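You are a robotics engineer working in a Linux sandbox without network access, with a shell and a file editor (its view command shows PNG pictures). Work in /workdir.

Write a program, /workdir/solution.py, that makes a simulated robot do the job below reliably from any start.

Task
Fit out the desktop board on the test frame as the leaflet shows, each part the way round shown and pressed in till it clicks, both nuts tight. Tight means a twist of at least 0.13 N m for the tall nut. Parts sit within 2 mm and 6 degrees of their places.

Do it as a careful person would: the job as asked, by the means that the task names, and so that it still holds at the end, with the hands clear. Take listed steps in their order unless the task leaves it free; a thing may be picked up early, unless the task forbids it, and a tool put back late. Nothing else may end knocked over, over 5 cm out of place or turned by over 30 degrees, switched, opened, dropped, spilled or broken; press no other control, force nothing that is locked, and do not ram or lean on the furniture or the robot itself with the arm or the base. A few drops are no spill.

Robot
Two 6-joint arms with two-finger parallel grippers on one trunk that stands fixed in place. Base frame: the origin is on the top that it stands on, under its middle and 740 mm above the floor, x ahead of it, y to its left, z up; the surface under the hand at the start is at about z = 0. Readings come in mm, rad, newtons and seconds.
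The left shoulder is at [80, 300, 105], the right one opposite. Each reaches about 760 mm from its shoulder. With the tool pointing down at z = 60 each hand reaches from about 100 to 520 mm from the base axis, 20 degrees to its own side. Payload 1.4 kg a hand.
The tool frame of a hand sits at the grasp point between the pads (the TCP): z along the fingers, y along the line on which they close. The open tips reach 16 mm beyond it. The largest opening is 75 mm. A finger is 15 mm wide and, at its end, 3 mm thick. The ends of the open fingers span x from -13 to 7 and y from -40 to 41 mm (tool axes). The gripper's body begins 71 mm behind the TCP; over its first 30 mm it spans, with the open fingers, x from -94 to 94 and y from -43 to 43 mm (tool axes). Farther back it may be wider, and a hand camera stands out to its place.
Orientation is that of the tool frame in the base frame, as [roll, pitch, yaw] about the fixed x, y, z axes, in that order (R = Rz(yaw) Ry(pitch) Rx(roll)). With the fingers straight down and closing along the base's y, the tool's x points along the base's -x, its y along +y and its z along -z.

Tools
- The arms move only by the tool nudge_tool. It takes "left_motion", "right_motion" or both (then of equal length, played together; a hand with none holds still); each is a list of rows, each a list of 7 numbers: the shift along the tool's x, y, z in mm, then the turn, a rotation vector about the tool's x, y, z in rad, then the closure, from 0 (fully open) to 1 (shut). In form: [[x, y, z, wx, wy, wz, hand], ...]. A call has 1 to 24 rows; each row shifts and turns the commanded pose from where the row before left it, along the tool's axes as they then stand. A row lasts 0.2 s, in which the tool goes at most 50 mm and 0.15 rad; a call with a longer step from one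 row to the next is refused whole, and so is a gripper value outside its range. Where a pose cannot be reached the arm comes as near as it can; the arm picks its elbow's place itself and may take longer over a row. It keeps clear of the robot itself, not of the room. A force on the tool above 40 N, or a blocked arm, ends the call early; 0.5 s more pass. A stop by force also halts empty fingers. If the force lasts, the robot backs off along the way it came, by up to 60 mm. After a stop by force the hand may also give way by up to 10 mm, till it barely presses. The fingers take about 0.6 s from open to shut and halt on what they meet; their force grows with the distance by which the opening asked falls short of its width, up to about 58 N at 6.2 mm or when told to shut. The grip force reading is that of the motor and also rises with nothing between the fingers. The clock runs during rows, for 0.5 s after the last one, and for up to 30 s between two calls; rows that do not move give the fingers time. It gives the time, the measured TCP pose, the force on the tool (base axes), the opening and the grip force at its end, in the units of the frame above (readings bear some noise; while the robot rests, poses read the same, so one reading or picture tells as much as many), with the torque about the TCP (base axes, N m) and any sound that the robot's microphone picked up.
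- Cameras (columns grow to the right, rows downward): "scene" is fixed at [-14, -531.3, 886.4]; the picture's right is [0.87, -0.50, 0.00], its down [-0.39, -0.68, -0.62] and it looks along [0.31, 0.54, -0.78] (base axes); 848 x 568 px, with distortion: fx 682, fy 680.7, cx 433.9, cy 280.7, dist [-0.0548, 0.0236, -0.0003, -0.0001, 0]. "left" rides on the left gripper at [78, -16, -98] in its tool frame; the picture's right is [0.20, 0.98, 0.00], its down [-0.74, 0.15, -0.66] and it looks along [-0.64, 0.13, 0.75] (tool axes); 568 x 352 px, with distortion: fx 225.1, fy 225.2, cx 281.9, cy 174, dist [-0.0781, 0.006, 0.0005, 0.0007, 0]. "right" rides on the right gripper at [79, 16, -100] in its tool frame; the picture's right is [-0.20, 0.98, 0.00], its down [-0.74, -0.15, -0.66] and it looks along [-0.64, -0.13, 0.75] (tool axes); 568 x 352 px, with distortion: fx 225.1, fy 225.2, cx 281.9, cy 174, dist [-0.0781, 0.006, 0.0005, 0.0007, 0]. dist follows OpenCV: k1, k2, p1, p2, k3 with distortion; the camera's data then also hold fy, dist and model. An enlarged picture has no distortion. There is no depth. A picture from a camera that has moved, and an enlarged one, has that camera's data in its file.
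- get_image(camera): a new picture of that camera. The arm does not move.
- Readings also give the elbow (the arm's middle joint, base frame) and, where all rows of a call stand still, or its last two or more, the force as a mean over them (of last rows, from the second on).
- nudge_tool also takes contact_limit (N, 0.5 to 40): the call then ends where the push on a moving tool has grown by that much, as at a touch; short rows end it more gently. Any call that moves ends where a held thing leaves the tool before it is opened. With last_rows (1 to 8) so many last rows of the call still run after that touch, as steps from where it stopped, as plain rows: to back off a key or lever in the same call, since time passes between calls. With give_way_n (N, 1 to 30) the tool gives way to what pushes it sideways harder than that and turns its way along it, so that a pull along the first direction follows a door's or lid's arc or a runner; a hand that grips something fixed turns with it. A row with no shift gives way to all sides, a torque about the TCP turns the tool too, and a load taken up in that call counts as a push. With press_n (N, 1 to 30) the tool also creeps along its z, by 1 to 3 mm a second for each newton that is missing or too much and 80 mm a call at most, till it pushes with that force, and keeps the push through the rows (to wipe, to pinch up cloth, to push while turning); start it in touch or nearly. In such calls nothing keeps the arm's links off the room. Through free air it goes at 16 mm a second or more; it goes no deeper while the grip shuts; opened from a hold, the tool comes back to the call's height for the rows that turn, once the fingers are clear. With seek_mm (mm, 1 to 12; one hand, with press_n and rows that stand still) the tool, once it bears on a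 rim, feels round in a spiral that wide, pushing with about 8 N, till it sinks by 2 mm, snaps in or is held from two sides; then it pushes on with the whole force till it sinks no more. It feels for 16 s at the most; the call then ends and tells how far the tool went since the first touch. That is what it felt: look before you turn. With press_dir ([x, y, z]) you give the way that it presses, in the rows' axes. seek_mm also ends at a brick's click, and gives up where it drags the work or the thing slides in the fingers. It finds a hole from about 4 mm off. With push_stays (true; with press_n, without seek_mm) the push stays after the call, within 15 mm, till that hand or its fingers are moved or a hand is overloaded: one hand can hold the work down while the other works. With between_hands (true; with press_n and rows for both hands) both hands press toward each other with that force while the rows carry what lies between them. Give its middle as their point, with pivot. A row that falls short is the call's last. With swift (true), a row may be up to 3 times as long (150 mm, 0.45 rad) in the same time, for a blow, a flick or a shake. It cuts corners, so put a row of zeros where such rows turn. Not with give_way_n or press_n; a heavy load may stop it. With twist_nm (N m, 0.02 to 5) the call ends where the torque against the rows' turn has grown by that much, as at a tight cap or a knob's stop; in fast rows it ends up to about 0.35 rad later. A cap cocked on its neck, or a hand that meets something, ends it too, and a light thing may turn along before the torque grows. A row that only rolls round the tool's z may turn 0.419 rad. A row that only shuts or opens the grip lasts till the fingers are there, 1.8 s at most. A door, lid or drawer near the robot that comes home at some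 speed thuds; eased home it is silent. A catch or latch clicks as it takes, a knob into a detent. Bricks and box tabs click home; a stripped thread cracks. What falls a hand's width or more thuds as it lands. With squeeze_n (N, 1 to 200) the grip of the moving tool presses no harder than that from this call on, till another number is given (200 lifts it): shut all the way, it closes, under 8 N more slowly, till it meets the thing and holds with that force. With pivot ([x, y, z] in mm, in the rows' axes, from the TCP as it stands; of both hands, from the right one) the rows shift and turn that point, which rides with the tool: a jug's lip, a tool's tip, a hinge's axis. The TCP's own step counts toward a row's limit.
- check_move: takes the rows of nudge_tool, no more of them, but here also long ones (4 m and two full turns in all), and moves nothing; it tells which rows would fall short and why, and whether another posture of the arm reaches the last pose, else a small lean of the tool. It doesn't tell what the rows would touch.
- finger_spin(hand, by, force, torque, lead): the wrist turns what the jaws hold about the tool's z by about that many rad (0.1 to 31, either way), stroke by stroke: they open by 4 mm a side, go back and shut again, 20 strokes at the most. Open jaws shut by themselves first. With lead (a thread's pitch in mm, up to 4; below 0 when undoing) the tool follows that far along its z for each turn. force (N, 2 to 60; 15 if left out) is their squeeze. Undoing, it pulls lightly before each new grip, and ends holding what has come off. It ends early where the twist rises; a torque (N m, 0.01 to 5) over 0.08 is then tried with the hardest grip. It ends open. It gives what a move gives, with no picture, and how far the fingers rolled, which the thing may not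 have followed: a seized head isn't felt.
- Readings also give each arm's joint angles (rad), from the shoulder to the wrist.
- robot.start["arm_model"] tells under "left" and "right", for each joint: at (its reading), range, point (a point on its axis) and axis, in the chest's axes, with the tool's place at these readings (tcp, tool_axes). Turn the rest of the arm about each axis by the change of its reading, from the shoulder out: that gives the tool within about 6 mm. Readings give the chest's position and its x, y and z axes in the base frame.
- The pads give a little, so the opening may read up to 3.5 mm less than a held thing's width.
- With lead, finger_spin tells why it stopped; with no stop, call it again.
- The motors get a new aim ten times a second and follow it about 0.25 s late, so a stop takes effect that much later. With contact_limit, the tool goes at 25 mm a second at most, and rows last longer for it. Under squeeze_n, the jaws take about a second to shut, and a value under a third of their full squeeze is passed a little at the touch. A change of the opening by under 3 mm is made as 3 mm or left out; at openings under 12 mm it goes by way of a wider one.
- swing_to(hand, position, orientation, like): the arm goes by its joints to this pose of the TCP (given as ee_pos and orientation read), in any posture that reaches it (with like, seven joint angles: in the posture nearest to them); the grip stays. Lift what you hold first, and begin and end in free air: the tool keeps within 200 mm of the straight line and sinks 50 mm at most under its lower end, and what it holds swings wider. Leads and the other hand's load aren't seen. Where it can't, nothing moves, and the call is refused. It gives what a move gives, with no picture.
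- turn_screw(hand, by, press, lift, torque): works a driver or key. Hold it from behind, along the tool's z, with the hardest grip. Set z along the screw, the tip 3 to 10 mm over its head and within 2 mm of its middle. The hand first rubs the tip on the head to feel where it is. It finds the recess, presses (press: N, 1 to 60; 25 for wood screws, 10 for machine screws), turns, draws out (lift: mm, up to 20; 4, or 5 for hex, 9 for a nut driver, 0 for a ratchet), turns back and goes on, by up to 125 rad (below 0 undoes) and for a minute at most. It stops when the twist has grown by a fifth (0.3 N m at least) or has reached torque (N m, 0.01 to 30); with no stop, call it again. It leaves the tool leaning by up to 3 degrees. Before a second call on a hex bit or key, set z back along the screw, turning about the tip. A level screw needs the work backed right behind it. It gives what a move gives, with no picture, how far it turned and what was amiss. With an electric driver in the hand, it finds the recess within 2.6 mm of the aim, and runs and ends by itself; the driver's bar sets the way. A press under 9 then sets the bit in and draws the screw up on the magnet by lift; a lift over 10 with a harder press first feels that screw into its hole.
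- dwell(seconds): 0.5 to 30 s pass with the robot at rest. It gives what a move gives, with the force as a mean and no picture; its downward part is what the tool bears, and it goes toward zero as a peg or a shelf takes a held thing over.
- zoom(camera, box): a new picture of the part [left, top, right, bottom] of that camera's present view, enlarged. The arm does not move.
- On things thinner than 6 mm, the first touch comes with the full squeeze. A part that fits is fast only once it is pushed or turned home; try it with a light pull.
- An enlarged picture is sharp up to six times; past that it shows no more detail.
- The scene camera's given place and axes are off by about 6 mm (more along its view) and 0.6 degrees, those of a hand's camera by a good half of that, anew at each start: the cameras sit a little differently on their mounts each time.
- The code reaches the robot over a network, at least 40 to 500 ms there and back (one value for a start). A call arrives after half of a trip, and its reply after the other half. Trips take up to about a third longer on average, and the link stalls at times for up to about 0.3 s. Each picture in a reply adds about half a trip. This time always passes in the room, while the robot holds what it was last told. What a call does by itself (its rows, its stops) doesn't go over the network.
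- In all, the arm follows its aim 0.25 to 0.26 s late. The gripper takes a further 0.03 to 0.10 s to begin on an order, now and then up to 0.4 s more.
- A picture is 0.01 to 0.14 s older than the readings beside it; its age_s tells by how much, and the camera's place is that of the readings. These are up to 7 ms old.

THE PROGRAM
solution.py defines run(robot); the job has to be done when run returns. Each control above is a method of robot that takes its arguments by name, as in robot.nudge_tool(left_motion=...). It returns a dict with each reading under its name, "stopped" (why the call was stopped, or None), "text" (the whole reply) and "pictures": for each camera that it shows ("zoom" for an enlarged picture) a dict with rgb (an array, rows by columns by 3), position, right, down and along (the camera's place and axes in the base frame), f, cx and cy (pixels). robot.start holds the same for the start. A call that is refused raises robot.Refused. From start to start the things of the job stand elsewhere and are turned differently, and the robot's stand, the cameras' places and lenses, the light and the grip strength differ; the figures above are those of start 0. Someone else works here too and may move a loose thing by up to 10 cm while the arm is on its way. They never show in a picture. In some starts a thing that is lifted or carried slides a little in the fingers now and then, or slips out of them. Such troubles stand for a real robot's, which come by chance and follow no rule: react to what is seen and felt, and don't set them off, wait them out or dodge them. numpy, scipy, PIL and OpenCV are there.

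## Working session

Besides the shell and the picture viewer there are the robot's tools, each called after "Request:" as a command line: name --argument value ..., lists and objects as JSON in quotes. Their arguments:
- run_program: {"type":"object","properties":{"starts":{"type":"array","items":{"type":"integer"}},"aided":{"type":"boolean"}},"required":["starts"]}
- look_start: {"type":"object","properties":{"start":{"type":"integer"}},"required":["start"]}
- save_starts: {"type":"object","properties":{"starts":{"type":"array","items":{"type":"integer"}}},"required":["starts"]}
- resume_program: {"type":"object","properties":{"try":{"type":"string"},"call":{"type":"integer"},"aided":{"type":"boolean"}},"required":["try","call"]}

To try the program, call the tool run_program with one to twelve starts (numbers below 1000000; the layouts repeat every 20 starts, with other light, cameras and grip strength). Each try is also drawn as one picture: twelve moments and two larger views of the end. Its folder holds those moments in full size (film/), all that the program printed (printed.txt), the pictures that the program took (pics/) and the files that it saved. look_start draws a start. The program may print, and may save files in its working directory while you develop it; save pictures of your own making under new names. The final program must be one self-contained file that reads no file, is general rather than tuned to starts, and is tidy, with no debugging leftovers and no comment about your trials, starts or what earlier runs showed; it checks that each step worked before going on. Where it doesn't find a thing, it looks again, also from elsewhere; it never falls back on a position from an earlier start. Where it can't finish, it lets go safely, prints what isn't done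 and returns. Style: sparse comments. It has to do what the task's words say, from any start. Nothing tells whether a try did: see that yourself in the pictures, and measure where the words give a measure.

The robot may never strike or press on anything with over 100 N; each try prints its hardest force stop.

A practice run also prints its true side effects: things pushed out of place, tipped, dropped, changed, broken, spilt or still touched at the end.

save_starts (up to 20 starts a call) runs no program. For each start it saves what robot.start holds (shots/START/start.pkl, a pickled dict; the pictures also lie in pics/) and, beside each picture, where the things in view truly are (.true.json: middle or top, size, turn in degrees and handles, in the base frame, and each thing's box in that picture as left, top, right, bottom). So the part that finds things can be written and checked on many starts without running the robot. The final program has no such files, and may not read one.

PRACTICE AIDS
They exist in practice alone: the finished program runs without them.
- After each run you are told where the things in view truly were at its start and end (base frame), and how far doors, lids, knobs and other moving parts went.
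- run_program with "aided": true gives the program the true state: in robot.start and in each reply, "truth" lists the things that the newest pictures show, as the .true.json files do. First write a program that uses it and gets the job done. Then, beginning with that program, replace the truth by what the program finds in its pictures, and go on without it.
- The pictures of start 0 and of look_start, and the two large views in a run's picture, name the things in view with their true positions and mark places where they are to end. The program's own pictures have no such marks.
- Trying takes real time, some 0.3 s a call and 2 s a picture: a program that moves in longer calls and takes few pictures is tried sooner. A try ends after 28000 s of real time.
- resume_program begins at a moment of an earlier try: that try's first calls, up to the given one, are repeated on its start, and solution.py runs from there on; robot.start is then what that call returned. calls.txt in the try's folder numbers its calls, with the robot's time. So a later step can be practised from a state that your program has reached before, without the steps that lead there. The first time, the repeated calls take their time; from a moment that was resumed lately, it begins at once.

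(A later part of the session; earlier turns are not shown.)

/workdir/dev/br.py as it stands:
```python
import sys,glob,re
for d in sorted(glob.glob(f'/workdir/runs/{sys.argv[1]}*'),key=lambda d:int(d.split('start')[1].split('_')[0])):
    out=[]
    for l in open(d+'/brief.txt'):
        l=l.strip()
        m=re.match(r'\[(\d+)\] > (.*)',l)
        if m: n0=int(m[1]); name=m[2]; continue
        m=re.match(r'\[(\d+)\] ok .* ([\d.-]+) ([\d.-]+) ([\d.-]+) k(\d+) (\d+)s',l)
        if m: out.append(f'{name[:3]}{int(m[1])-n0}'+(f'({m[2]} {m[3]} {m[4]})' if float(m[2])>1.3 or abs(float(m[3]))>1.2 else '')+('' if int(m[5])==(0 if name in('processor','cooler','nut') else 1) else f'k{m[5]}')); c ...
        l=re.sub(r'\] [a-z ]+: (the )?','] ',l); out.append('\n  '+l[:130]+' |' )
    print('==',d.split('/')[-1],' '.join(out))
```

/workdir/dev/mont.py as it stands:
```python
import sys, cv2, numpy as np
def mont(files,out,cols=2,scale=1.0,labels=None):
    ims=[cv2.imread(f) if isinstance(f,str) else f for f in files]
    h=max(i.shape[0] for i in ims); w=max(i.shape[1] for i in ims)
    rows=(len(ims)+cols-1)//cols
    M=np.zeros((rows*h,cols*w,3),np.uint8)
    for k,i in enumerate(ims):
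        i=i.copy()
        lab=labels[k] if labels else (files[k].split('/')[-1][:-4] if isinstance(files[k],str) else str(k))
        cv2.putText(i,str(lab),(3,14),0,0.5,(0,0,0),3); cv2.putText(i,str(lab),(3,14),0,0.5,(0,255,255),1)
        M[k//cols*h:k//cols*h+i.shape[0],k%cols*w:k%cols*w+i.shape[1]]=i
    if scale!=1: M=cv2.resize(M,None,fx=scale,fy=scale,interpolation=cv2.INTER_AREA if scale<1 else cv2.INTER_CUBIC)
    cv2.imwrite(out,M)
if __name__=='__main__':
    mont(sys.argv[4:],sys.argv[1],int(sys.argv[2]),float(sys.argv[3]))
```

Request:
run_program --starts '[20,21,24,30,32,33,34,35,37,38]'

```text
start 20: the program ran to its end; ended at 1880 s after 1082 calls; force stops 0; side effects: none; picture: runs/025_start20/film.png
truly, at the start (base frame, mm): desktop processor middle [260.0, 175.0, 18.0], turned -90.0 degrees; finned cooler middle [437.0, 224.0, 25.0], turned -105.0 degrees; tall nut middle [234.0, 278.0, 15.0], turned 146.0 degrees; tall nut middle [206.0, 213.0, 14.0], turned 144.0 degrees; cooler fan middle [417.0, 329.0, 16.0], turned 103.0 degrees; red memory stick middle [370.0, 250.0, 24.0], turned -90.0 degrees; red memory stick middle [320.0, 250.0, 24.0], turned -90.0 degrees; graphics card middle [298.0, -214.0, 18.0], turned -90.0 degrees; red test card middle [413.0, -250.0, 36.0], turned -90.0 degrees; power module middle [439.0, -353.0, 14.0], turned -85.0 degrees; beeper middle [387.0, -282.0, 14.0], turned -78.0 degrees; yellow boot stick middle [285.0, -315.0, 32.0], turned -90.0 degrees; rumpled work t-shirt middle [592.0, -207.0, 44.0], its own corners (two of the hem, then the upper outer ends) [[498.0, -215.0, 3.0], [602.0, -189.0, 2.0], [511.0, -336.0, 12.0], [523.0, -148.0, 1.0]], the middle of its top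 edge [702.0, -239.0, 5.0], 12% lying open; desktop leaflet middle [625.0, 147.0, 133.0], turned -89.0 degrees; folded work t-shirt middle [394.0, -589.0, 29.0], turned -89.0 degrees; folded work t-shirt middle [411.0, -584.0, 9.0], turned -91.0 degrees
truly, at the end (base frame, mm): finned cooler middle [364.0, -19.0, 55.0], turned -90.0 degrees; tall nut middle [363.0, -58.0, 63.0], turned 180.0 degrees; tall nut middle [363.0, 22.0, 63.0], turned 73.0 degrees; cooler fan middle [364.0, -19.0, 76.0], turned 0.0 degrees; red memory stick middle [309.0, -24.0, 48.0], turned -90.0 degrees; red memory stick middle [283.0, -24.0, 48.0], turned -90.0 degrees; graphics card middle [362.0, 59.0, 66.0], turned -90.0 degrees; red test card middle [391.0, 89.0, 60.0], turned -90.0 degrees; power module middle [385.0, -90.0, 52.0], turned -90.0 degrees; beeper middle [423.0, 25.0, 44.0], turned -90.0 degrees; yellow boot stick middle [423.0, -38.0, 57.0], turned -90.0 degrees; folded work t-shirt middle [394.0, -589.0, 29.0], turned -89.0 degrees; folded work t-shirt middle [411.0, -584.0, 9.0], turned -91.0 degrees; rumpled work t-shirt middle [592.0, -207.0, 44.0], its own corners (two of the hem, then the upper outer ends) [[498.0, -215.0, 3.0], [602.0, -189.0, 2.0], [511.0, -336.0, 12.0], [523.0, -148.0, 1.0]], the middle of its top edge [702.0, -239.0, 5.0], 12% lying open; desktop leaflet middle [625.0, 147.0, 133.0], turned -89.0 degrees
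calls 1082 t 1880 cpu 230 undone []

start 21: the program ran to its end; ended at 1915 s after 1314 calls; force stops 0; side effects: none; picture: runs/025_start21/film.png
truly, at the start (base frame, mm): desktop processor middle [260.0, 75.0, 18.0], turned -90.0 degrees; finned cooler middle [440.0, 100.0, 25.0], turned -90.0 degrees; tall nut middle [220.0, 311.0, 7.0], turned -54.0 degrees; tall nut middle [188.0, 219.0, 7.0], turned 172.0 degrees; cooler fan middle [444.0, 190.0, 16.0], turned -177.0 degrees; red memory stick middle [370.0, 150.0, 24.0], turned -90.0 degrees; red memory stick middle [320.0, 150.0, 24.0], turned -90.0 degrees; graphics card middle [209.0, -41.0, 16.0], turned -80.0 degrees; red test card middle [413.0, -350.0, 36.0], turned -90.0 degrees; power module middle [190.0, -359.0, 11.0], turned -180.0 degrees; beeper middle [317.0, -293.0, 14.0], turned 85.0 degrees; yellow boot stick middle [285.0, -415.0, 32.0], turned -90.0 degrees; rumpled work t-shirt middle [592.0, -307.0, 44.0], its own corners (two of the hem, then the upper outer ends) [[498.0, -315.0, 3.0], [602.0, -289.0, 2.0], [511.0, -436.0, 12.0], [523.0, -248.0, 1.0]], the middle of its top edge [702.0, -339.0, 5.0], 12% lying open; test frame middle [355.0, -100.0, 29.0], turned -90.0 degrees; green work board middle [345.0, -100.0, 11.0], turned -90.0 degrees; desktop leaflet middle [625.0, 140.0, 133.0], turned -87.0 degrees
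truly, at the end (base frame, mm): finned cooler middle [363.0, -119.0, 55.0], turned -90.0 degrees; tall nut middle [363.0, -158.0, 63.0], turned -123.0 degrees; tall nut middle [363.0, -78.0, 63.0], turned -85.0 degrees; cooler fan middle [363.0, -119.0, 76.0], turned -180.0 degrees; red memory stick middle [309.0, -124.0, 48.0], turned -90.0 degrees; red memory stick middle [284.0, -125.0, 48.0], turned -90.0 degrees; graphics card middle [217.0, -433.0, 13.0], turned 85.0 degrees; red test card middle [391.0, -11.0, 60.0], turned -90.0 degrees; power module middle [385.0, -191.0, 51.0], turned -90.0 degrees; beeper middle [423.0, -75.0, 44.0], turned -90.0 degrees; yellow boot stick middle [423.0, -138.0, 57.0], turned -90.0 degrees; folded work t-shirt middle [394.0, -689.0, 29.0], turned -89.0 degrees; rumpled work t-shirt middle [592.0, -307.0, 44.0], its own corners (two of the hem, then the upper outer ends) [[498.0, -315.0, 3.0], [602.0, -289.0, 2.0], [511.0, -436.0, 12.0], [523.0, -248.0, 1.0]], the middle of its top edge [702.0, -339.0, 5.0], 12% lying open; folded work t-shirt middle [411.0, -684.0, 9.0], turned -91.0 degrees; test frame middle [355.0, -100.0, 29.0], turned -90.0 degrees; green work board middle [345.0, -100.0, 11.0], turned -90.0 degrees
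calls 1314 t 1915 cpu 324 undone ['grap']

start 24: the program ran to its end; ended at 2095 s after 1190 calls; force stops 0; side effects: none; picture: runs/025_start24/film.png
truly, at the start (base frame, mm): desktop processor middle [210.0, 125.0, 18.0], turned -90.0 degrees; finned cooler middle [390.0, 150.0, 25.0], turned -90.0 degrees; tall nut middle [127.0, 165.0, 7.0], turned 141.0 degrees; tall nut middle [174.0, 231.0, 15.0], turned 96.0 degrees; cooler fan middle [390.0, 265.0, 16.0], turned -90.0 degrees; red memory stick middle [320.0, 200.0, 24.0], turned -90.0 degrees; red memory stick middle [270.0, 200.0, 24.0], turned -90.0 degrees; graphics card middle [174.0, -274.0, 16.0], turned -96.0 degrees; red test card middle [363.0, -300.0, 36.0], turned -90.0 degrees; power module middle [270.0, -361.0, 14.0], turned 18.0 degrees; beeper middle [325.0, -414.0, 14.0], turned -78.0 degrees; yellow boot stick middle [235.0, -365.0, 32.0], turned -90.0 degrees; rumpled work t-shirt middle [542.0, -257.0, 44.0], its own corners (two of the hem, then the upper outer ends) [[448.0, -265.0, 3.0], [552.0, -239.0, 2.0], [461.0, -386.0, 12.0], [473.0, -198.0, 1.0]], the middle of its top edge [652.0, -289.0, 5.0], 12% lying open; desktop leaflet middle [554.0, 165.0, 133.0], turned -92.0 degrees; test frame middle [305.0, -50.0, 29.0], turned -90.0 degrees; green work board middle [295.0, -50.0, 11.0], turned -90.0 degrees
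truly, at the end (base frame, mm): finned cooler middle [313.0, -69.0, 55.0], turned -90.0 degrees; tall nut middle [312.0, -108.0, 63.0], turned 45.0 degrees; tall nut middle [313.0, -28.0, 63.0], turned -63.0 degrees; cooler fan middle [313.0, -69.0, 76.0], turned -90.0 degrees; red memory stick middle [259.0, -74.0, 49.0], turned -90.0 degrees; red memory stick middle [234.0, -74.0, 48.0], turned -90.0 degrees; graphics card middle [385.0, 275.0, 14.0], turned -32.0 degrees; red test card middle [341.0, 39.0, 60.0], turned -90.0 degrees; power module middle [334.0, -141.0, 51.0], turned -90.0 degrees; beeper middle [373.0, -25.0, 44.0], turned -90.0 degrees; yellow boot stick middle [372.0, -88.0, 57.0], turned 89.0 degrees; folded work t-shirt middle [344.0, -639.0, 29.0], turned -89.0 degrees; folded work t-shirt middle [361.0, -634.0, 9.0], turned -91.0 degrees; rumpled work t-shirt middle [542.0, -257.0, 44.0], its own corners (two of the hem, then the upper outer ends) [[448.0, -265.0, 3.0], [552.0, -239.0, 2.0], [461.0, -386.0, 12.0], [473.0, -198.0, 1.0]], the middle of its top edge [652.0, -289.0, 5.0], 12% lying open; desktop leaflet middle [554.0, 165.0, 133.0], turned -92.0 degrees; test frame middle [305.0, -50.0, 29.0], turned -90.0 degrees
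calls 1190 t 2095 cpu 610 undone ['grap']

start 30: the program ran to its end; ended at 1960 s after 1248 calls; force stops 0; side effects: none; picture: runs/025_start30/film.png
truly, at the start (base frame, mm): desktop processor middle [260.0, 175.0, 18.0], turned -90.0 degrees; finned cooler middle [440.0, 200.0, 25.0], turned -90.0 degrees; tall nut middle [187.0, 194.0, 7.0], turned -30.0 degrees; tall nut middle [212.0, 47.0, 13.0], turned -101.0 degrees; cooler fan middle [440.0, 315.0, 16.0], turned -90.0 degrees; red memory stick middle [370.0, 250.0, 24.0], turned -90.0 degrees; red memory stick middle [320.0, 250.0, 24.0], turned -90.0 degrees; graphics card middle [240.0, -200.0, 16.0], turned -180.0 degrees; red test card middle [413.0, -250.0, 36.0], turned -90.0 degrees; power module middle [329.0, -279.0, 14.0], turned -144.0 degrees; beeper middle [231.0, -299.0, 14.0], turned 70.0 degrees; yellow boot stick middle [285.0, -315.0, 32.0], turned -90.0 degrees; rumpled work t-shirt middle [592.0, -207.0, 44.0], its own corners (two of the hem, then the upper outer ends) [[498.0, -215.0, 3.0], [602.0, -189.0, 2.0], [511.0, -336.0, 12.0], [523.0, -148.0, 1.0]], the middle of its top edge [702.0, -239.0, 5.0], 12% lying open; desktop leaflet middle [617.0, 194.0, 133.0], turned -87.0 degrees; folded work t-shirt middle [394.0, -589.0, 29.0], turned -89.0 degrees; folded work t-shirt middle [411.0, -584.0, 9.0], turned -91.0 degrees
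truly, at the end (base frame, mm): desktop processor middle [364.0, -18.0, 36.0], turned -90.0 degrees; finned cooler middle [365.0, -19.0, 55.0], turned -90.0 degrees; tall nut middle [364.0, 22.0, 63.0], turned 94.0 degrees; tall nut middle [364.0, -58.0, 63.0], turned -64.0 degrees; cooler fan middle [365.0, -19.0, 76.0], turned -90.0 degrees; red memory stick middle [310.0, -24.0, 48.0], turned -90.0 degrees; red memory stick middle [285.0, -24.0, 48.0], turned -90.0 degrees; graphics card middle [362.0, 59.0, 66.0], turned -90.0 degrees; red test card middle [392.0, 89.0, 60.0], turned -90.0 degrees; power module middle [386.0, -90.0, 52.0], turned -90.0 degrees; beeper middle [424.0, 25.0, 44.0], turned -90.0 degrees; yellow boot stick middle [424.0, -38.0, 58.0], turned -90.0 degrees; folded work t-shirt middle [394.0, -589.0, 29.0], turned -89.0 degrees; folded work t-shirt middle [411.0, -584.0, 9.0], turned -91.0 degrees; desktop leaflet middle [617.0, 194.0, 133.0], turned -87.0 degrees; rumpled work t-shirt middle [592.0, -207.0, 44.0], its own corners (two of the hem, then the upper outer ends) [[498.0, -215.0, 3.0], [602.0, -189.0, 2.0], [511.0, -336.0, 12.0], [523.0, -148.0, 1.0]], the middle of its top edge [702.0, -239.0, 5.0], 12% lying open
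calls 1248 t 1959 cpu 268 undone []

start 32: the program ran to its end; ended at 1863 s after 1183 calls; force stops 0; side effects: none; picture: runs/025_start32/film.png
truly, at the start (base frame, mm): desktop processor middle [260.0, 125.0, 18.0], turned -90.0 degrees; finned cooler middle [457.0, 133.0, 25.0], turned 85.0 degrees; tall nut middle [210.0, -27.0, 15.0], turned 178.0 degrees; tall nut middle [231.0, 307.0, 15.0], turned 143.0 degrees; cooler fan middle [460.0, 288.0, 16.0], turned -169.0 degrees; red memory stick middle [370.0, 200.0, 24.0], turned -90.0 degrees; red memory stick middle [320.0, 200.0, 24.0], turned -90.0 degrees; graphics card middle [196.0, -344.0, 15.0], turned -177.0 degrees; red test card middle [413.0, -300.0, 36.0], turned -90.0 degrees; beeper middle [194.0, -55.0, 10.0], turned 157.0 degrees; yellow boot stick middle [285.0, -365.0, 32.0], turned -90.0 degrees; rumpled work t-shirt middle [592.0, -257.0, 44.0], its own corners (two of the hem, then the upper outer ends) [[498.0, -265.0, 3.0], [602.0, -239.0, 2.0], [511.0, -386.0, 12.0], [523.0, -198.0, 1.0]], the middle of its top edge [702.0, -289.0, 5.0], 12% lying open; test frame middle [355.0, -50.0, 29.0], turned -90.0 degrees; green work board middle [345.0, -50.0, 11.0], turned -90.0 degrees; desktop leaflet middle [609.0, 86.0, 133.0], turned -91.0 degrees; folded work t-shirt middle [394.0, -639.0, 29.0], turned -89.0 degrees
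truly, at the end (base frame, mm): desktop processor middle [363.0, -68.0, 36.0], turned -90.0 degrees; finned cooler middle [363.0, -69.0, 55.0], turned 90.0 degrees; tall nut middle [363.0, -29.0, 63.0], turned 62.0 degrees; tall nut middle [363.0, -109.0, 63.0], turned -173.0 degrees; cooler fan middle [363.0, -70.0, 76.0], turned -180.0 degrees; red memory stick middle [284.0, -75.0, 49.0], turned -90.0 degrees; red memory stick middle [309.0, -75.0, 48.0], turned -90.0 degrees; graphics card middle [361.0, 9.0, 66.0], turned -90.0 degrees; red test card middle [545.0, -161.0, 18.0], turned -71.0 degrees; power module middle [385.0, -141.0, 51.0], turned -90.0 degrees; beeper middle [423.0, -26.0, 44.0], turned 90.0 degrees; yellow boot stick middle [423.0, -89.0, 57.0], turned 89.0 degrees; folded work t-shirt middle [394.0, -639.0, 29.0], turned -89.0 degrees; folded work t-shirt middle [411.0, -634.0, 9.0], turned -91.0 degrees; rumpled work t-shirt middle [592.0, -257.0, 43.0], its own corners (two of the hem, then the upper outer ends) [[498.0, -265.0, 3.0], [602.0, -239.0, 2.0], [511.0, -386.0, 12.0], [523.0, -198.0, 1.0]], the middle of its top edge [702.0, -289.0, 5.0], 12% lying open; test frame middle [355.0, -51.0, 29.0], turned -90.0 degrees
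calls 1183 t 1863 cpu 275 undone ['test']

start 33: the program ran to its end; ended at 1698 s after 1122 calls; force stops 1, the hardest at 40 N; side effects: none; picture: runs/025_start33/film.png
truly, at the start (base frame, mm): desktop processor middle [260.0, 75.0, 18.0], turned -90.0 degrees; finned cooler middle [440.0, 100.0, 25.0], turned -90.0 degrees; tall nut middle [220.0, 242.0, 15.0], turned 178.0 degrees; tall nut middle [365.0, 290.0, 11.0], turned 158.0 degrees; cooler fan middle [452.0, 248.0, 16.0], turned -23.0 degrees; red memory stick middle [370.0, 150.0, 24.0], turned -90.0 degrees; red memory stick middle [320.0, 150.0, 24.0], turned -90.0 degrees; graphics card middle [208.0, -377.0, 16.0], turned 95.0 degrees; red test card middle [413.0, -350.0, 36.0], turned -90.0 degrees; power module middle [281.0, -294.0, 14.0], turned 133.0 degrees; beeper middle [339.0, -452.0, 14.0], turned 77.0 degrees; yellow boot stick middle [285.0, -415.0, 32.0], turned -90.0 degrees; rumpled work t-shirt middle [592.0, -307.0, 44.0], its own corners (two of the hem, then the upper outer ends) [[498.0, -315.0, 3.0], [602.0, -289.0, 2.0], [511.0, -436.0, 12.0], [523.0, -248.0, 1.0]], the middle of its top edge [702.0, -339.0, 5.0], 12% lying open; test frame middle [355.0, -100.0, 29.0], turned -90.0 degrees; green work board middle [345.0, -100.0, 11.0], turned -90.0 degrees; desktop leaflet middle [618.0, 43.0, 133.0], turned -92.0 degrees
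truly, at the end (base frame, mm): desktop processor middle [363.0, -118.0, 36.0], turned -90.0 degrees; finned cooler middle [363.0, -119.0, 55.0], turned -90.0 degrees; tall nut middle [363.0, -158.0, 63.0], turned 134.0 degrees; cooler fan middle [363.0, -119.0, 76.0], turned -90.0 degrees; red memory stick middle [309.0, -124.0, 48.0], turned -90.0 degrees; red memory stick middle [284.0, -124.0, 48.0], turned -90.0 degrees; graphics card middle [361.0, -41.0, 66.0], turned -90.0 degrees; red test card middle [391.0, -11.0, 60.0], turned -90.0 degrees; power module middle [385.0, -190.0, 51.0], turned -90.0 degrees; beeper middle [423.0, -75.0, 44.0], turned -90.0 degrees; yellow boot stick middle [423.0, -139.0, 57.0], turned 89.0 degrees; folded work t-shirt middle [394.0, -689.0, 29.0], turned -89.0 degrees; folded work t-shirt middle [411.0, -684.0, 9.0], turned -91.0 degrees; rumpled work t-shirt middle [592.0, -307.0, 44.0], its own corners (two of the hem, then the upper outer ends) [[498.0, -315.0, 3.0], [602.0, -289.0, 2.0], [511.0, -436.0, 12.0], [523.0, -248.0, 1.0]], the middle of its top edge [702.0, -339.0, 5.0], 12% lying open; test frame middle [355.0, -100.0, 29.0], turned -90.0 degrees; green work board middle [345.0, -100.0, 11.0], turned -90.0 degrees
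calls 1122 t 1698 cpu 283 undone []

start 34: the program ran to its end; ended at 1778 s after 1127 calls; force stops 0; side effects: none; picture: runs/025_start34/film.png
truly, at the start (base frame, mm): desktop processor middle [260.0, 75.0, 18.0], turned -90.0 degrees; finned cooler middle [440.0, 100.0, 25.0], turned -90.0 degrees; tall nut middle [246.0, 188.0, 15.0], turned -107.0 degrees; tall nut middle [453.0, 277.0, 14.0], turned 50.0 degrees; cooler fan middle [440.0, 215.0, 16.0], turned -90.0 degrees; red memory stick middle [370.0, 150.0, 24.0], turned -90.0 degrees; red memory stick middle [320.0, 150.0, 24.0], turned -90.0 degrees; graphics card middle [204.0, -189.0, 16.0], turned 177.0 degrees; red test card middle [413.0, -350.0, 36.0], turned -90.0 degrees; power module middle [230.0, -392.0, 14.0], turned 145.0 degrees; beeper middle [180.0, -49.0, 6.0], turned -151.0 degrees; yellow boot stick middle [285.0, -415.0, 32.0], turned -90.0 degrees; rumpled work t-shirt middle [592.0, -307.0, 44.0], its own corners (two of the hem, then the upper outer ends) [[498.0, -315.0, 3.0], [602.0, -289.0, 2.0], [511.0, -436.0, 12.0], [523.0, -248.0, 1.0]], the middle of its top edge [702.0, -339.0, 5.0], 12% lying open; test frame middle [355.0, -100.0, 29.0], turned -90.0 degrees; green work board middle [345.0, -100.0, 11.0], turned -90.0 degrees; desktop leaflet middle [626.0, 84.0, 133.0], turned -90.0 degrees
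truly, at the end (base frame, mm): desktop processor middle [363.0, -118.0, 36.0], turned -90.0 degrees; finned cooler middle [363.0, -119.0, 55.0], turned -90.0 degrees; tall nut middle [363.0, -78.0, 63.0], turned -123.0 degrees; tall nut middle [363.0, -158.0, 63.0], turned -173.0 degrees; cooler fan middle [363.0, -119.0, 76.0], turned 180.0 degrees; red memory stick middle [309.0, -124.0, 48.0], turned -90.0 degrees; red memory stick middle [284.0, -124.0, 48.0], turned -90.0 degrees; graphics card middle [362.0, -41.0, 66.0], turned -90.0 degrees; red test card middle [391.0, -11.0, 60.0], turned -90.0 degrees; power module middle [385.0, -190.0, 51.0], turned -90.0 degrees; beeper middle [423.0, -75.0, 44.0], turned -91.0 degrees; yellow boot stick middle [423.0, -138.0, 57.0], turned 89.0 degrees; folded work t-shirt middle [394.0, -689.0, 29.0], turned -89.0 degrees; folded work t-shirt middle [411.0, -684.0, 9.0], turned -91.0 degrees; rumpled work t-shirt middle [592.0, -307.0, 44.0], its own corners (two of the hem, then the upper outer ends) [[498.0, -315.0, 3.0], [602.0, -289.0, 2.0], [511.0, -436.0, 12.0], [523.0, -248.0, 1.0]], the middle of its top edge [702.0, -339.0, 5.0], 12% lying open; test frame middle [355.0, -100.0, 29.0], turned -90.0 degrees
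calls 1127 t 1778 cpu 259 undone []

start 35: the program ran to its end; ended at 2146 s after 1375 calls; force stops 1, the hardest at 40 N; side effects: none; picture: runs/025_start35/film.png
truly, at the start (base frame, mm): desktop processor middle [260.0, 175.0, 18.0], turned -90.0 degrees; finned cooler middle [445.0, 233.0, 25.0], turned 169.0 degrees; tall nut middle [237.0, 286.0, 15.0], turned -121.0 degrees; tall nut middle [283.0, 405.0, 7.0], turned 34.0 degrees; cooler fan middle [464.0, 337.0, 16.0], turned -55.0 degrees; red memory stick middle [370.0, 250.0, 24.0], turned -90.0 degrees; red memory stick middle [320.0, 250.0, 24.0], turned -90.0 degrees; graphics card middle [208.0, -310.0, 15.0], turned 180.0 degrees; red test card middle [413.0, -250.0, 36.0], turned -90.0 degrees; power module middle [428.0, -377.0, 14.0], turned -87.0 degrees; beeper middle [271.0, -144.0, 14.0], turned 52.0 degrees; yellow boot stick middle [285.0, -315.0, 32.0], turned -90.0 degrees; rumpled work t-shirt middle [592.0, -207.0, 44.0], its own corners (two of the hem, then the upper outer ends) [[498.0, -215.0, 3.0], [602.0, -189.0, 2.0], [511.0, -336.0, 12.0], [523.0, -148.0, 1.0]], the middle of its top edge [702.0, -239.0, 5.0], 12% lying open; desktop leaflet middle [627.0, 117.0, 133.0], turned -92.0 degrees; folded work t-shirt middle [394.0, -589.0, 29.0], turned -89.0 degrees; folded work t-shirt middle [411.0, -584.0, 9.0], turned -91.0 degrees
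truly, at the end (base frame, mm): desktop processor middle [364.0, -17.0, 36.0], turned -90.0 degrees; finned cooler middle [364.0, -19.0, 55.0], turned 90.0 degrees; tall nut middle [363.0, 22.0, 63.0], turned -64.0 degrees; tall nut middle [363.0, -58.0, 63.0], turned 98.0 degrees; cooler fan middle [364.0, -19.0, 76.0], turned -90.0 degrees; red memory stick middle [284.0, -24.0, 48.0], turned -90.0 degrees; red memory stick middle [309.0, -24.0, 48.0], turned -90.0 degrees; graphics card middle [362.0, 60.0, 66.0], turned -90.0 degrees; red test card middle [391.0, 89.0, 60.0], turned -90.0 degrees; power module middle [385.0, -90.0, 51.0], turned -90.0 degrees; beeper middle [423.0, 25.0, 44.0], turned 90.0 degrees; yellow boot stick middle [422.0, -36.0, 58.0], turned -90.0 degrees; folded work t-shirt middle [394.0, -589.0, 29.0], turned -89.0 degrees; folded work t-shirt middle [411.0, -584.0, 9.0], turned -91.0 degrees; rumpled work t-shirt middle [592.0, -207.0, 44.0], its own corners (two of the hem, then the upper outer ends) [[498.0, -215.0, 3.0], [602.0, -189.0, 2.0], [511.0, -336.0, 12.0], [523.0, -148.0, 1.0]], the middle of its top edge [702.0, -239.0, 5.0], 12% lying open; desktop leaflet middle [627.0, 117.0, 133.0], turned -92.0 degrees
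calls 1375 t 2146 cpu 363 undone []

start 37: the program ran to its end; ended at 3245 s after 1701 calls; force stops 0; side effects: none; picture: runs/025_start37/film.png
truly, at the start (base frame, mm): desktop processor middle [210.0, 125.0, 18.0], turned -90.0 degrees; finned cooler middle [408.0, 119.0, 25.0], turned 178.0 degrees; tall nut middle [165.0, 254.0, 15.0], turned -172.0 degrees; tall nut middle [358.0, 320.0, 15.0], turned 127.0 degrees; cooler fan middle [423.0, 242.0, 16.0], turned 163.0 degrees; red memory stick middle [320.0, 200.0, 24.0], turned -90.0 degrees; red memory stick middle [270.0, 200.0, 24.0], turned -90.0 degrees; graphics card middle [260.0, -325.0, 18.0], turned 72.0 degrees; red test card middle [363.0, -300.0, 36.0], turned -90.0 degrees; power module middle [348.0, -410.0, 14.0], turned 79.0 degrees; beeper middle [175.0, -207.0, 14.0], turned 1.0 degrees; yellow boot stick middle [235.0, -365.0, 32.0], turned -90.0 degrees; rumpled work t-shirt middle [542.0, -257.0, 44.0], its own corners (two of the hem, then the upper outer ends) [[448.0, -265.0, 3.0], [552.0, -239.0, 2.0], [461.0, -386.0, 12.0], [473.0, -198.0, 1.0]], the middle of its top edge [652.0, -289.0, 5.0], 12% lying open; desktop leaflet middle [573.0, 160.0, 133.0], turned -88.0 degrees; test frame middle [305.0, -50.0, 29.0], turned -90.0 degrees; green work board middle [295.0, -50.0, 11.0], turned -90.0 degrees
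truly, at the end (base frame, mm): finned cooler middle [313.0, -69.0, 55.0], turned 90.0 degrees; tall nut middle [164.0, 254.0, 15.0], turned -172.0 degrees; tall nut middle [313.0, -108.0, 63.0], turned -177.0 degrees; cooler fan middle [313.0, -70.0, 76.0], turned 90.0 degrees; red memory stick middle [259.0, -74.0, 48.0], turned -90.0 degrees; red memory stick middle [234.0, -74.0, 48.0], turned -90.0 degrees; graphics card middle [311.0, 9.0, 66.0], turned -90.0 degrees; red test card middle [363.0, -300.0, 36.0], turned -90.0 degrees; power module middle [334.0, -141.0, 51.0], turned -90.0 degrees; beeper middle [471.0, 47.0, 6.0], turned -172.0 degrees; yellow boot stick middle [372.0, -88.0, 57.0], turned 90.0 degrees; rumpled work t-shirt middle [542.0, -257.0, 44.0], its own corners (two of the hem, then the upper outer ends) [[448.0, -265.0, 3.0], [552.0, -239.0, 2.0], [461.0, -386.0, 12.0], [473.0, -198.0, 1.0]], the middle of its top edge [652.0, -289.0, 5.0], 12% lying open; test frame middle [305.0, -50.0, 29.0], turned -90.0 degrees; green work board middle [295.0, -50.0, 11.0], turned -90.0 degrees; folded work t-shirt middle [361.0, -633.0, 9.0], turned -92.0 degrees; folded work t-shirt middle [344.0, -638.0, 29.0], turned -89.0 degrees
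calls 1701 t 3245 cpu 890 undone ['nut', 'beep', 'test']

start 38: the program ran to its end; ended at 1741 s after 1269 calls; force stops 0; side effects: none; picture: runs/025_start38/film.png
truly, at the start (base frame, mm): desktop processor middle [260.0, 175.0, 18.0], turned -90.0 degrees; finned cooler middle [440.0, 200.0, 25.0], turned -90.0 degrees; tall nut middle [215.0, 354.0, 15.0], turned 157.0 degrees; tall nut middle [217.0, 40.0, 15.0], turned -154.0 degrees; cooler fan middle [416.0, 323.0, 16.0], turned -7.0 degrees; red memory stick middle [370.0, 250.0, 24.0], turned -90.0 degrees; red memory stick middle [320.0, 250.0, 24.0], turned -90.0 degrees; graphics card middle [201.0, -307.0, 15.0], turned 180.0 degrees; red test card middle [413.0, -250.0, 36.0], turned -90.0 degrees; power module middle [224.0, -172.0, 14.0], turned -163.0 degrees; beeper middle [467.0, -186.0, 14.0], turned 41.0 degrees; yellow boot stick middle [285.0, -315.0, 32.0], turned -90.0 degrees; rumpled work t-shirt middle [592.0, -207.0, 44.0], its own corners (two of the hem, then the upper outer ends) [[498.0, -215.0, 3.0], [602.0, -189.0, 2.0], [511.0, -336.0, 12.0], [523.0, -148.0, 1.0]], the middle of its top edge [702.0, -239.0, 5.0], 12% lying open; desktop leaflet middle [627.0, 162.0, 133.0], turned -91.0 degrees; folded work t-shirt middle [394.0, -589.0, 29.0], turned -89.0 degrees; folded work t-shirt middle [411.0, -584.0, 9.0], turned -91.0 degrees
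truly, at the end (base frame, mm): desktop processor middle [363.0, -17.0, 36.0], turned -90.0 degrees; finned cooler middle [364.0, -18.0, 55.0], turned -90.0 degrees; tall nut middle [363.0, 22.0, 63.0], turned -160.0 degrees; tall nut middle [363.0, -58.0, 63.0], turned 146.0 degrees; cooler fan middle [364.0, -18.0, 76.0], turned -90.0 degrees; red memory stick middle [309.0, -24.0, 48.0], turned -90.0 degrees; red memory stick middle [284.0, -24.0, 48.0], turned -90.0 degrees; graphics card middle [362.0, 60.0, 66.0], turned -90.0 degrees; red test card middle [391.0, 89.0, 60.0], turned -90.0 degrees; power module middle [385.0, -90.0, 52.0], turned -90.0 degrees; beeper middle [423.0, 25.0, 44.0], turned -88.0 degrees; yellow boot stick middle [423.0, -38.0, 57.0], turned -91.0 degrees; folded work t-shirt middle [394.0, -589.0, 29.0], turned -89.0 degrees; folded work t-shirt middle [411.0, -584.0, 9.0], turned -91.0 degrees; rumpled work t-shirt middle [592.0, -207.0, 44.0], its own corners (two of the hem, then the upper outer ends) [[498.0, -215.0, 3.0], [602.0, -189.0, 2.0], [511.0, -336.0, 12.0], [523.0, -148.0, 1.0]], the middle of its top edge [702.0, -239.0, 5.0], 12% lying open; desktop leaflet middle [627.0, 162.0, 133.0], turned -91.0 degrees
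calls 1269 t 1741 cpu 298 undone []
```

```bash
cd /workdir; python3 dev/br.py 025
```

```text
== 025_start20 pro67 coo51 nut180 nut159 fan68 mem96 mem123(0.1 1.8 2.6) pow59 boo49 bee53 gra60 tes54 
  [1082] The board is fitted out. |
== 025_start21 pro58 coo65 nut178 nut167 fan101 mem130(1.9 2.0 0.4) mem82 pow79 boo49 bee62 
  [1108] graphics card does not line up with its socket | 
  [1159] graphics card does not line up with its socket | 
  [1210] graphics card does not line up with its socket | 
  [1261] graphics card does not line up with its socket | 
  [1262] FAILED the graphics card could not be fitted | tes43 
  [1314] Not done: graphics card. |
== 025_start24 pro63 coo45 nut163 nut153 fan52 mem86(0.5 2.2 0.5) mem73 pow75 boo51 bee86 
  [917] an arm cannot go on | 
  [1037] graphics card does not line up with its socket | 
  [1092] graphics card does not line up with its socket | 
  [1143] graphics card does not line up with its socket | 
  [1144] FAILED the graphics card could not be fitted | tes37 
  [1190] Not done: graphics card. |
== 025_start30 pro52 coo45 nut171 nut268 fan59 mem74 
  [849] memory stick does not line up with its socket | mem209(0.1 1.3 2.2) pow59 boo54 bee67 gra66 tes62 
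  [1248] The board is fitted out. |
== 025_start32 pro48 coo45 nut167 nut143 fan53 mem74(0.4 1.3 0.3) mem97(0.3 1.6 0.4) pow80 boo50 bee84 gra63 
  [978] test card has slipped out of the fingers | 
  [1058] test card is not to be found | 
  [1120] test card is not to be found | 
  [1182] test card is not to be found | 
  [1182] FAILED the test card could not be fitted | 
  [1183] Not done: test card. |
== 025_start33 pro48 coo40 nut165 nut186 fan70 mem126 mem107(0.2 1.3 0.6) pow70 boo51 bee73 gra75 tes49 
  [1122] The board is fitted out. |
== 025_start34 pro38 coo50 nut175 nut158 fan67 mem101(0.3 2.0 1.3) mem73 pow85 boo71 
  [897] right arm cannot go straight there | 
  [904] beeper has to be gripped anew | bee97 gra76 tes74(1.4 -0.2 1.4) 
  [1127] The board is fitted out. |
== 025_start35 pro52 coo60 nut180 nut171 fan53 mem175(0.2 1.5 2.7) mem96 pow65 boo55 
  [1054] beeper does not line up with its socket | 
  [1123] beeper is not seen at its socket | bee228 
  [1209] graphics card has slipped out of the fingers | 
  [1228] an arm cannot go on | 
  [1237] an arm cannot go on | gra106 tes74 
  [1375] The board is fitted out. |
== 025_start37 pro48 coo45 
  [301] nut is not to be found | 
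  [399] nut is not to be found | nut515 
  [787] nut is not to be found | 
  [889] nut is not to be found | 
  [991] nut is not to be found | 
  [1096] nut is not to be found | 
  [1096] FAILED the nut could not be fitted | fan61 mem67(2.1 1.9 0.2) mem84 
  [1325] power module has slipped out of the fingers | pow102 boo47 
  [1508] left arm cannot go straight there | 
  [1518] beeper has shifted in the fingers | 
  [1522] beeper has slipped out of the fingers | 
  [1537] no hand can pick the beeper up | 
  [1537] FAILED the beeper could not be fitted | 
  [1573] right arm cannot go straight there | 
  [1581] right arm cannot go straight there | 
  [1646] graphics card does not line up with its socket | gra158 
  [1701] CAP |
== 025_start38 pro142 coo66 nut159 nut182 fan57 mem114 mem78(0.2 1.7 0.7) pow75 boo65 
  [1085] beeper does not line up with its socket | bee152 gra76 tes43 
  [1269] The board is fitted out. |
```

```bash
cd /workdir
python3 dev/lg.py 025_start21 1040 1110 | cut -c1-200
```

```text
1041 e0.89 a0.75 c0.7 | l jaws 42.7 G12 | l jaws 42.5 G53 | e0.88 c0.7
1046 plan graphics card 1.9 ['l tip(-28 -1 35) z(0.0 1.0 0.0) w42.7', 'r tip(2 -5 41) z(0.3 0.0 -1.0) w11.5']
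1046 -- hand_over graphics card | r jaws 23.0 | e0.73 c0.6 | e0.72 c0.6 | r jaws 11.3 G54 | l jaws 56.4 | e0.66 c0.4
1059 plan graphics card -0.4 ['r tip(1 -5 42) z(0.3 -0.0 -1.0) w11.5']
1059 -- hover graphics card
1062 e0.75 a0.00 c0.60 seat(-1.8 1.3 30.5 0.8 1.2 -0.3)
1067 e0.79 a0.76 c0.64 seat(-1.6 2.1 28.0 1.2 0.6 0.0)
1072 e0.82 a0.77 c0.66 seat(0.8 -2.1 11.3 -0.9 0.0 -0.2)
1077 e0.76 a0.76 c0.62 seat(0.7 1.0 9.8 1.5 0.0 -0.3)
1082 e0.77 a0.75 c0.62 seat(-0.0 1.2 12.6 0.3 0.0 0.1)
1087 e0.67 a0.75 c0.60 seat(-0.5 1.5 8.2 1.1 0.2 -0.2)
1092 e0.68 a0.75 c0.58 seat(1.3 1.3 11.8 0.7 -0.4 -0.1)
1097 e0.67 a0.75 c0.58 seat(0.9 1.3 9.9 -0.1 0.0 -0.1)
1102 e0.63 a0.75 c0.58 seat(0.8 1.7 8.0 0.9 0.2 -0.2)
1107 e0.54 a0.75 c0.53 seat(0.5 1.8 9.5 1.8 0.1 0.0)
1108 ## graphics card: the graphics card does not line up with its socket
1108 -- withdraw  | e0.62 c0.5
1110 plan graphics card 0.4 ['r tip(7 -6 43) z(0.3 -0.1 -0.9) w11.5']
1110 -- hover graphics card
```

```bash
cd /workdir; python3 dev/lg.py 025_start24 870 1040 | cut -c1-200; cat dev/fv.py; cat dev/lg.py
```

```text
870 e0.67 c0.5 | l jaws 11.4 G54 | r jaws 17.1 | e0.77 c0.5
875 plan beeper 1.6 ['l tip(-1 -1 12) z(-0.1 -0.2 -1.0) w12']
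875 -- hover beeper
878 e0.81 a0.00 c0.75 seat(1.7 6.2 30.1 0.8 -0.2 0.9)
883 e0.88 a0.81 c0.68 seat(1.6 5.6 30.1 -2.1 1.6 0.5)
888 e0.72 a0.78 c0.65 seat(-0.9 0.3 6.7 -0.7 1.5 -0.8)
893 e0.69 a0.78 c0.67 seat(0.2 0.7 9.5 0.5 -0.5 0.0)
894 l 9 P6} tip (67.2 24.6 15.8) F (4 -4 4) open 11.4 G54  
898 e0.76 a0.75 c0.63 seat(-0.2 -0.3 3.2 0.1 -0.4 0.5)
899 l 8 P14} tip (66.3 24.0 11.8) F (2 -2 13) open 11.4 G54  {'heard': 'snap'}
900 l 6 P1} tip (66.6 24.3 12.9) F (-5 5 4) open 11.4 G54  
900 -- let_go beeper | l jaws 28.5
906 e0.72 a0.76 c0.69 seat(0.1 0.1 0.0 0.6 -0.6 -0.0)
906 ## ok beeper 0.1 0.1 0.9 k1 | ## > graphics card
912 inspect graphics card e0.84 c0.64 t0.84 at (-96.5 -226.5 -20.1) z (-1.00 0.09 -0.00)
912 plan graphics card 3.5 ['r tip(-26 -3 35) z(0.5 0.9 0.0) w42.7', 'l tip(2 -5 41) z(0.3 0.0 -1.0) w11.5']
912 -- grasp graphics card | r jaws 58.5 | e0.84 a0.93 c0.6
917 ## graphics card: an arm cannot go on
917 -- withdraw 
922 inspect graphics card e0.82 c0.62 t0.82 at (-96.3 -226.2 -19.6) z (-1.00 0.10 -0.00)
922 plan graphics card 4.6 ['r tip(14 -3 35) z(-0.3 1.0 0.0) w42.7', 'l tip(-6 -5 29) z(0.3 0.0 1.0) w11.5', 'r tip(2 -5 41) z(0.3 0.0 -1.0) w11.5']
922 -- grasp graphics card | r jaws 58.5 | e0.82 a0.90 c0.6 | e0.80 a0.91 c0.5 | r jaws 42.9 G11 | r jaws 42.6 G51 | e0.75 c0.5
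932 plan graphics card 3.8 ['r tip(14 -3 35) z(-0.3 1.0 -0.0) w42.7', 'l tip(-6 -5 29) z(0.3 0.0 1.0) w11.5', 'r tip(2 -5 41) z(0.3 0.0 -1.0) w11.5']
932 -- hand_over graphics card | l jaws 23.6 | e0.75 c0.5 | e0.71 c0.5 | l jaws 11.4 G54 | r jaws 56.2 | e0.64 c0.6
945 plan graphics card 1.9 ['l tip(-6 -4 30) z(0.3 -0.0 1.0) w11.5', 'r tip(2 -5 41) z(0.3 0.0 -1.0) w11.5']
945 -- hand_over graphics card | r jaws 23.6 | e0.62 c0.5 | e0.64 c0.5 | r jaws 11.4 G54 | l jaws 25.5 | e0.65 c0.6
960 plan graphics card 3.9 ['r tip(-3 -3 41) z(0.7 0.1 -0.7) w11.5', 'l tip(-2 -5 27) z(0.7 0.0 0.7) w11.5', 'r tip(2 -5 41) z(0.3 0.0 -1.0) w11.5']
960 -- hand_over graphics card | l jaws 22.4 | e0.46 c0.4 | e0.62 c0.5 | l jaws 11.4 G54 | r jaws 25.5 | e0.68 c0.4
974 plan graphics card 1.9 ['l tip(-3 -5 27) z(0.7 -0.0 0.7) w11.5', 'r tip(2 -5 41) z(0.3 0.0 -1.0) w11.5']
974 -- hand_over graphics card | r jaws 25.5 | e0.68 c0.5 | e0.62 c0.5 | r jaws 11.4 G54 | l jaws 25.5 | e0.60 c0.6
988 plan graphics card -0.4 ['r tip(3 -6 41) z(0.3 -0.0 -1.0) w11.5']
988 -- hover graphics card
991 e0.68 a0.00 c0.60 seat(-0.7 -0.1 33.1 -0.3 0.4 0.1)
996 e0.78 a0.76 c0.61 seat(-1.5 0.6 32.4 -0.0 0.4 0.3)
1001 e0.75 a0.77 c0.57 seat(-1.8 1.8 7.0 2.4 0.6 -0.1)
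1006 e0.78 a0.76 c0.60 seat(0.5 -3.3 12.5 -1.7 -0.2 0.1)
1011 e0.72 a0.74 c0.57 seat(-0.6 1.2 8.6 0.9 -0.1 0.1)
1016 e0.75 a0.74 c0.58 seat(0.1 1.3 11.6 0.4 -0.2 0.0)
1021 e0.68 a0.75 c0.54 seat(-0.7 1.8 8.6 1.4 0.5 -0.2)
1026 e0.63 a0.75 c0.53 seat(1.2 1.7 11.4 1.2 -0.2 -0.0)
1031 e0.57 a0.75 c0.48 seat(0.7 2.1 9.4 1.6 0.0 -0.1)
1036 e0.55 a0.75 c0.48 seat(0.3 2.4 9.5 1.5 0.5 -0.1)
1037 ## graphics card: the graphics card does not line up with its socket
1037 -- withdraw  | e0.61 c0.4
1039 plan graphics card 0.5 ['r tip(11 -7 42) z(0.3 -0.1 -0.9) w11.5']
1039 -- hover graphics card
import sys,glob; sys.path.insert(0,'/workdir/dev')
from mont import *
import os
if os.path.exists('/tmp/a.png'): os.remove('/tmp/a.png')
d=glob.glob(f'/workdir/runs/{sys.argv[1]}*')[0]; tiles=[]
for n in sys.argv[3:]:
    n,*k=n.split(':')
    for f in sorted(glob.glob(f'{d}/fits/{int(n):04d}_*')):
        im=cv2.imread(f); T=[im[:,x:x+426] for x in range(0,im.shape[1],426)]
        tiles+=[(t,f'{n}:{i}') for i,t in enumerate(T) if not k or str(i) in k[0]]
mont([t for t,_ in tiles],'/tmp/a.png',int(sys.argv[2]),1,[l for _,l in tiles])
import sys,glob,re
# lg.py RUN from to [maxcols]: compact log
d=glob.glob(f'/workdir/runs/{sys.argv[1]}')[0]; a=int(sys.argv[2]) if len(sys.argv)>2 else 0; b=int(sys.argv[3]) if len(sys.argv)>3 else 1e9
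full=len(sys.argv)>4; n=0; last=None
for l in open(d+'/log.txt'):
    m=re.match(r'\[(\d+) (\d+)s\]\s*(.*)',l)
    if m: n=int(m[1]); t=m[3]
    else: t=l.rstrip()
    t=re.sub(r",? ?'hardest press[^}]*",'',t).replace(' {} ',' ').replace('  {}','')
    if re.match(r'[lr] nudge_ \d+ tip.*open [\d.]+( G\d+)? *$',t) and 'nudge_ 1 ' not in t: continue
    if not a<=n<=b or t=='CP' and not full: continue
    if not full:
        if re.match(r'[lr] nudge_ 1 .*open [\d.]+( G\d+)?\s*$',t): t=t[0]+' jaws '+t.split('open ')[1].strip()
        t=re.sub(r' [\d.]+s$','',t); t=re.sub(r' tip\([^)]*\) z\([^)]*\)','',t) if 'seat' in t else t; t=re.sub(r' [lr]fix\([^)]*\)','',t)
        t=t.replace('sight ','').replace("{'press_n': ",'P').replace('nudge_ ','')
    short=len(t)<28 or t.startswith('e0') and 'seat' not in t
    if short and not full: print((' | ' if last else f'\n{n} ')+t[:16 if t.startswith('e0') else 99].replace(' a0.00',''),end='')
    else: print(f'\n{n} '+t[:260],end='')
    last=short
print()
```

```bash
cd /workdir; python3 dev/fv.py 025_start24 4 996 1001 1011 1021 1036 && echo ok; python3 dev/lg.py 025_start24 988 1037 full | cut -c1-200
```

```text
ok

988 sight e0.60 a0.00 c0.60 tip(3.0 -5.5 41.1) z(0.26 -0.02 -0.96) rfix(0.4 0.3 1.5) 2.2s
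988 plan graphics card -0.4 ['r tip(3 -6 41) z(0.3 -0.0 -1.0) w11.5'] 0.1s
988 -- hover graphics card
991 sight e0.68 a0.00 c0.60 seat(-0.7 -0.1 33.1 -0.3 0.4 0.1) tip(3.4 -5.4 41.0) z(0.27 -0.01 -0.96) rfix(-0.0 -0.0 0.0) 0.1s
996 sight e0.78 a0.76 c0.61 seat(-1.5 0.6 32.4 -0.0 0.4 0.3) tip(2.8 -5.4 41.5) z(0.27 -0.02 -0.96) lfix(0.7 -0.3 -0.6) rfix(-1.3 0.1 -0.4) 0.8s
1001 sight e0.75 a0.77 c0.57 seat(-1.8 1.8 7.0 2.4 0.6 -0.1) tip(2.6 -6.1 41.5) z(0.27 -0.06 -0.96) lfix(0.7 -0.0 -0.0) rfix(-1.6 0.6 -1.2) 0.9s
1006 sight e0.78 a0.76 c0.60 seat(0.5 -3.3 12.5 -1.7 -0.2 0.1) tip(2.7 -5.7 41.5) z(0.27 -0.03 -0.96) lfix(0.7 0.0 -0.3) rfix(-0.8 -0.3 -0.4) 0.8s
1011 sight e0.72 a0.74 c0.57 seat(-0.6 1.2 8.6 0.9 -0.1 0.1) tip(2.8 -6.2 41.4) z(0.27 -0.06 -0.96) lfix(0.7 0.1 -0.2) rfix(-1.7 0.4 -0.9) 0.7s
1016 sight e0.75 a0.74 c0.58 seat(0.1 1.3 11.6 0.4 -0.2 0.0) tip(2.8 -6.1 41.3) z(0.27 -0.05 -0.96) lfix(0.6 0.2 -0.2) rfix(-1.7 0.4 -0.5) 0.8s
1021 sight e0.68 a0.75 c0.54 seat(-0.7 1.8 8.6 1.4 0.5 -0.2) tip(2.6 -6.5 41.5) z(0.27 -0.08 -0.96) lfix(0.7 0.2 -0.2) rfix(-1.4 0.3 -0.6) 0.8s
1026 sight e0.63 a0.75 c0.53 seat(1.2 1.7 11.4 1.2 -0.2 -0.0) tip(2.0 -6.8 41.6) z(0.27 -0.10 -0.96) lfix(0.6 0.1 -0.4) rfix(-0.6 -0.4 -0.5) 0.7s
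1031 sight e0.57 a0.75 c0.48 seat(0.7 2.1 9.4 1.6 0.0 -0.1) tip(1.6 -7.3 41.6) z(0.27 -0.12 -0.96) lfix(0.6 0.1 -0.5) rfix(-0.8 -0.4 -0.4) 19.1s
1036 sight e0.55 a0.75 c0.48 seat(0.3 2.4 9.5 1.5 0.5 -0.1) tip(0.9 -7.8 41.4) z(0.27 -0.14 -0.95) lfix(0.6 0.1 -0.4) rfix(-0.9 -0.4 -0.9) 19.6s
1037 ## graphics card: the graphics card does not line up with its socket
1037 -- withdraw 
```

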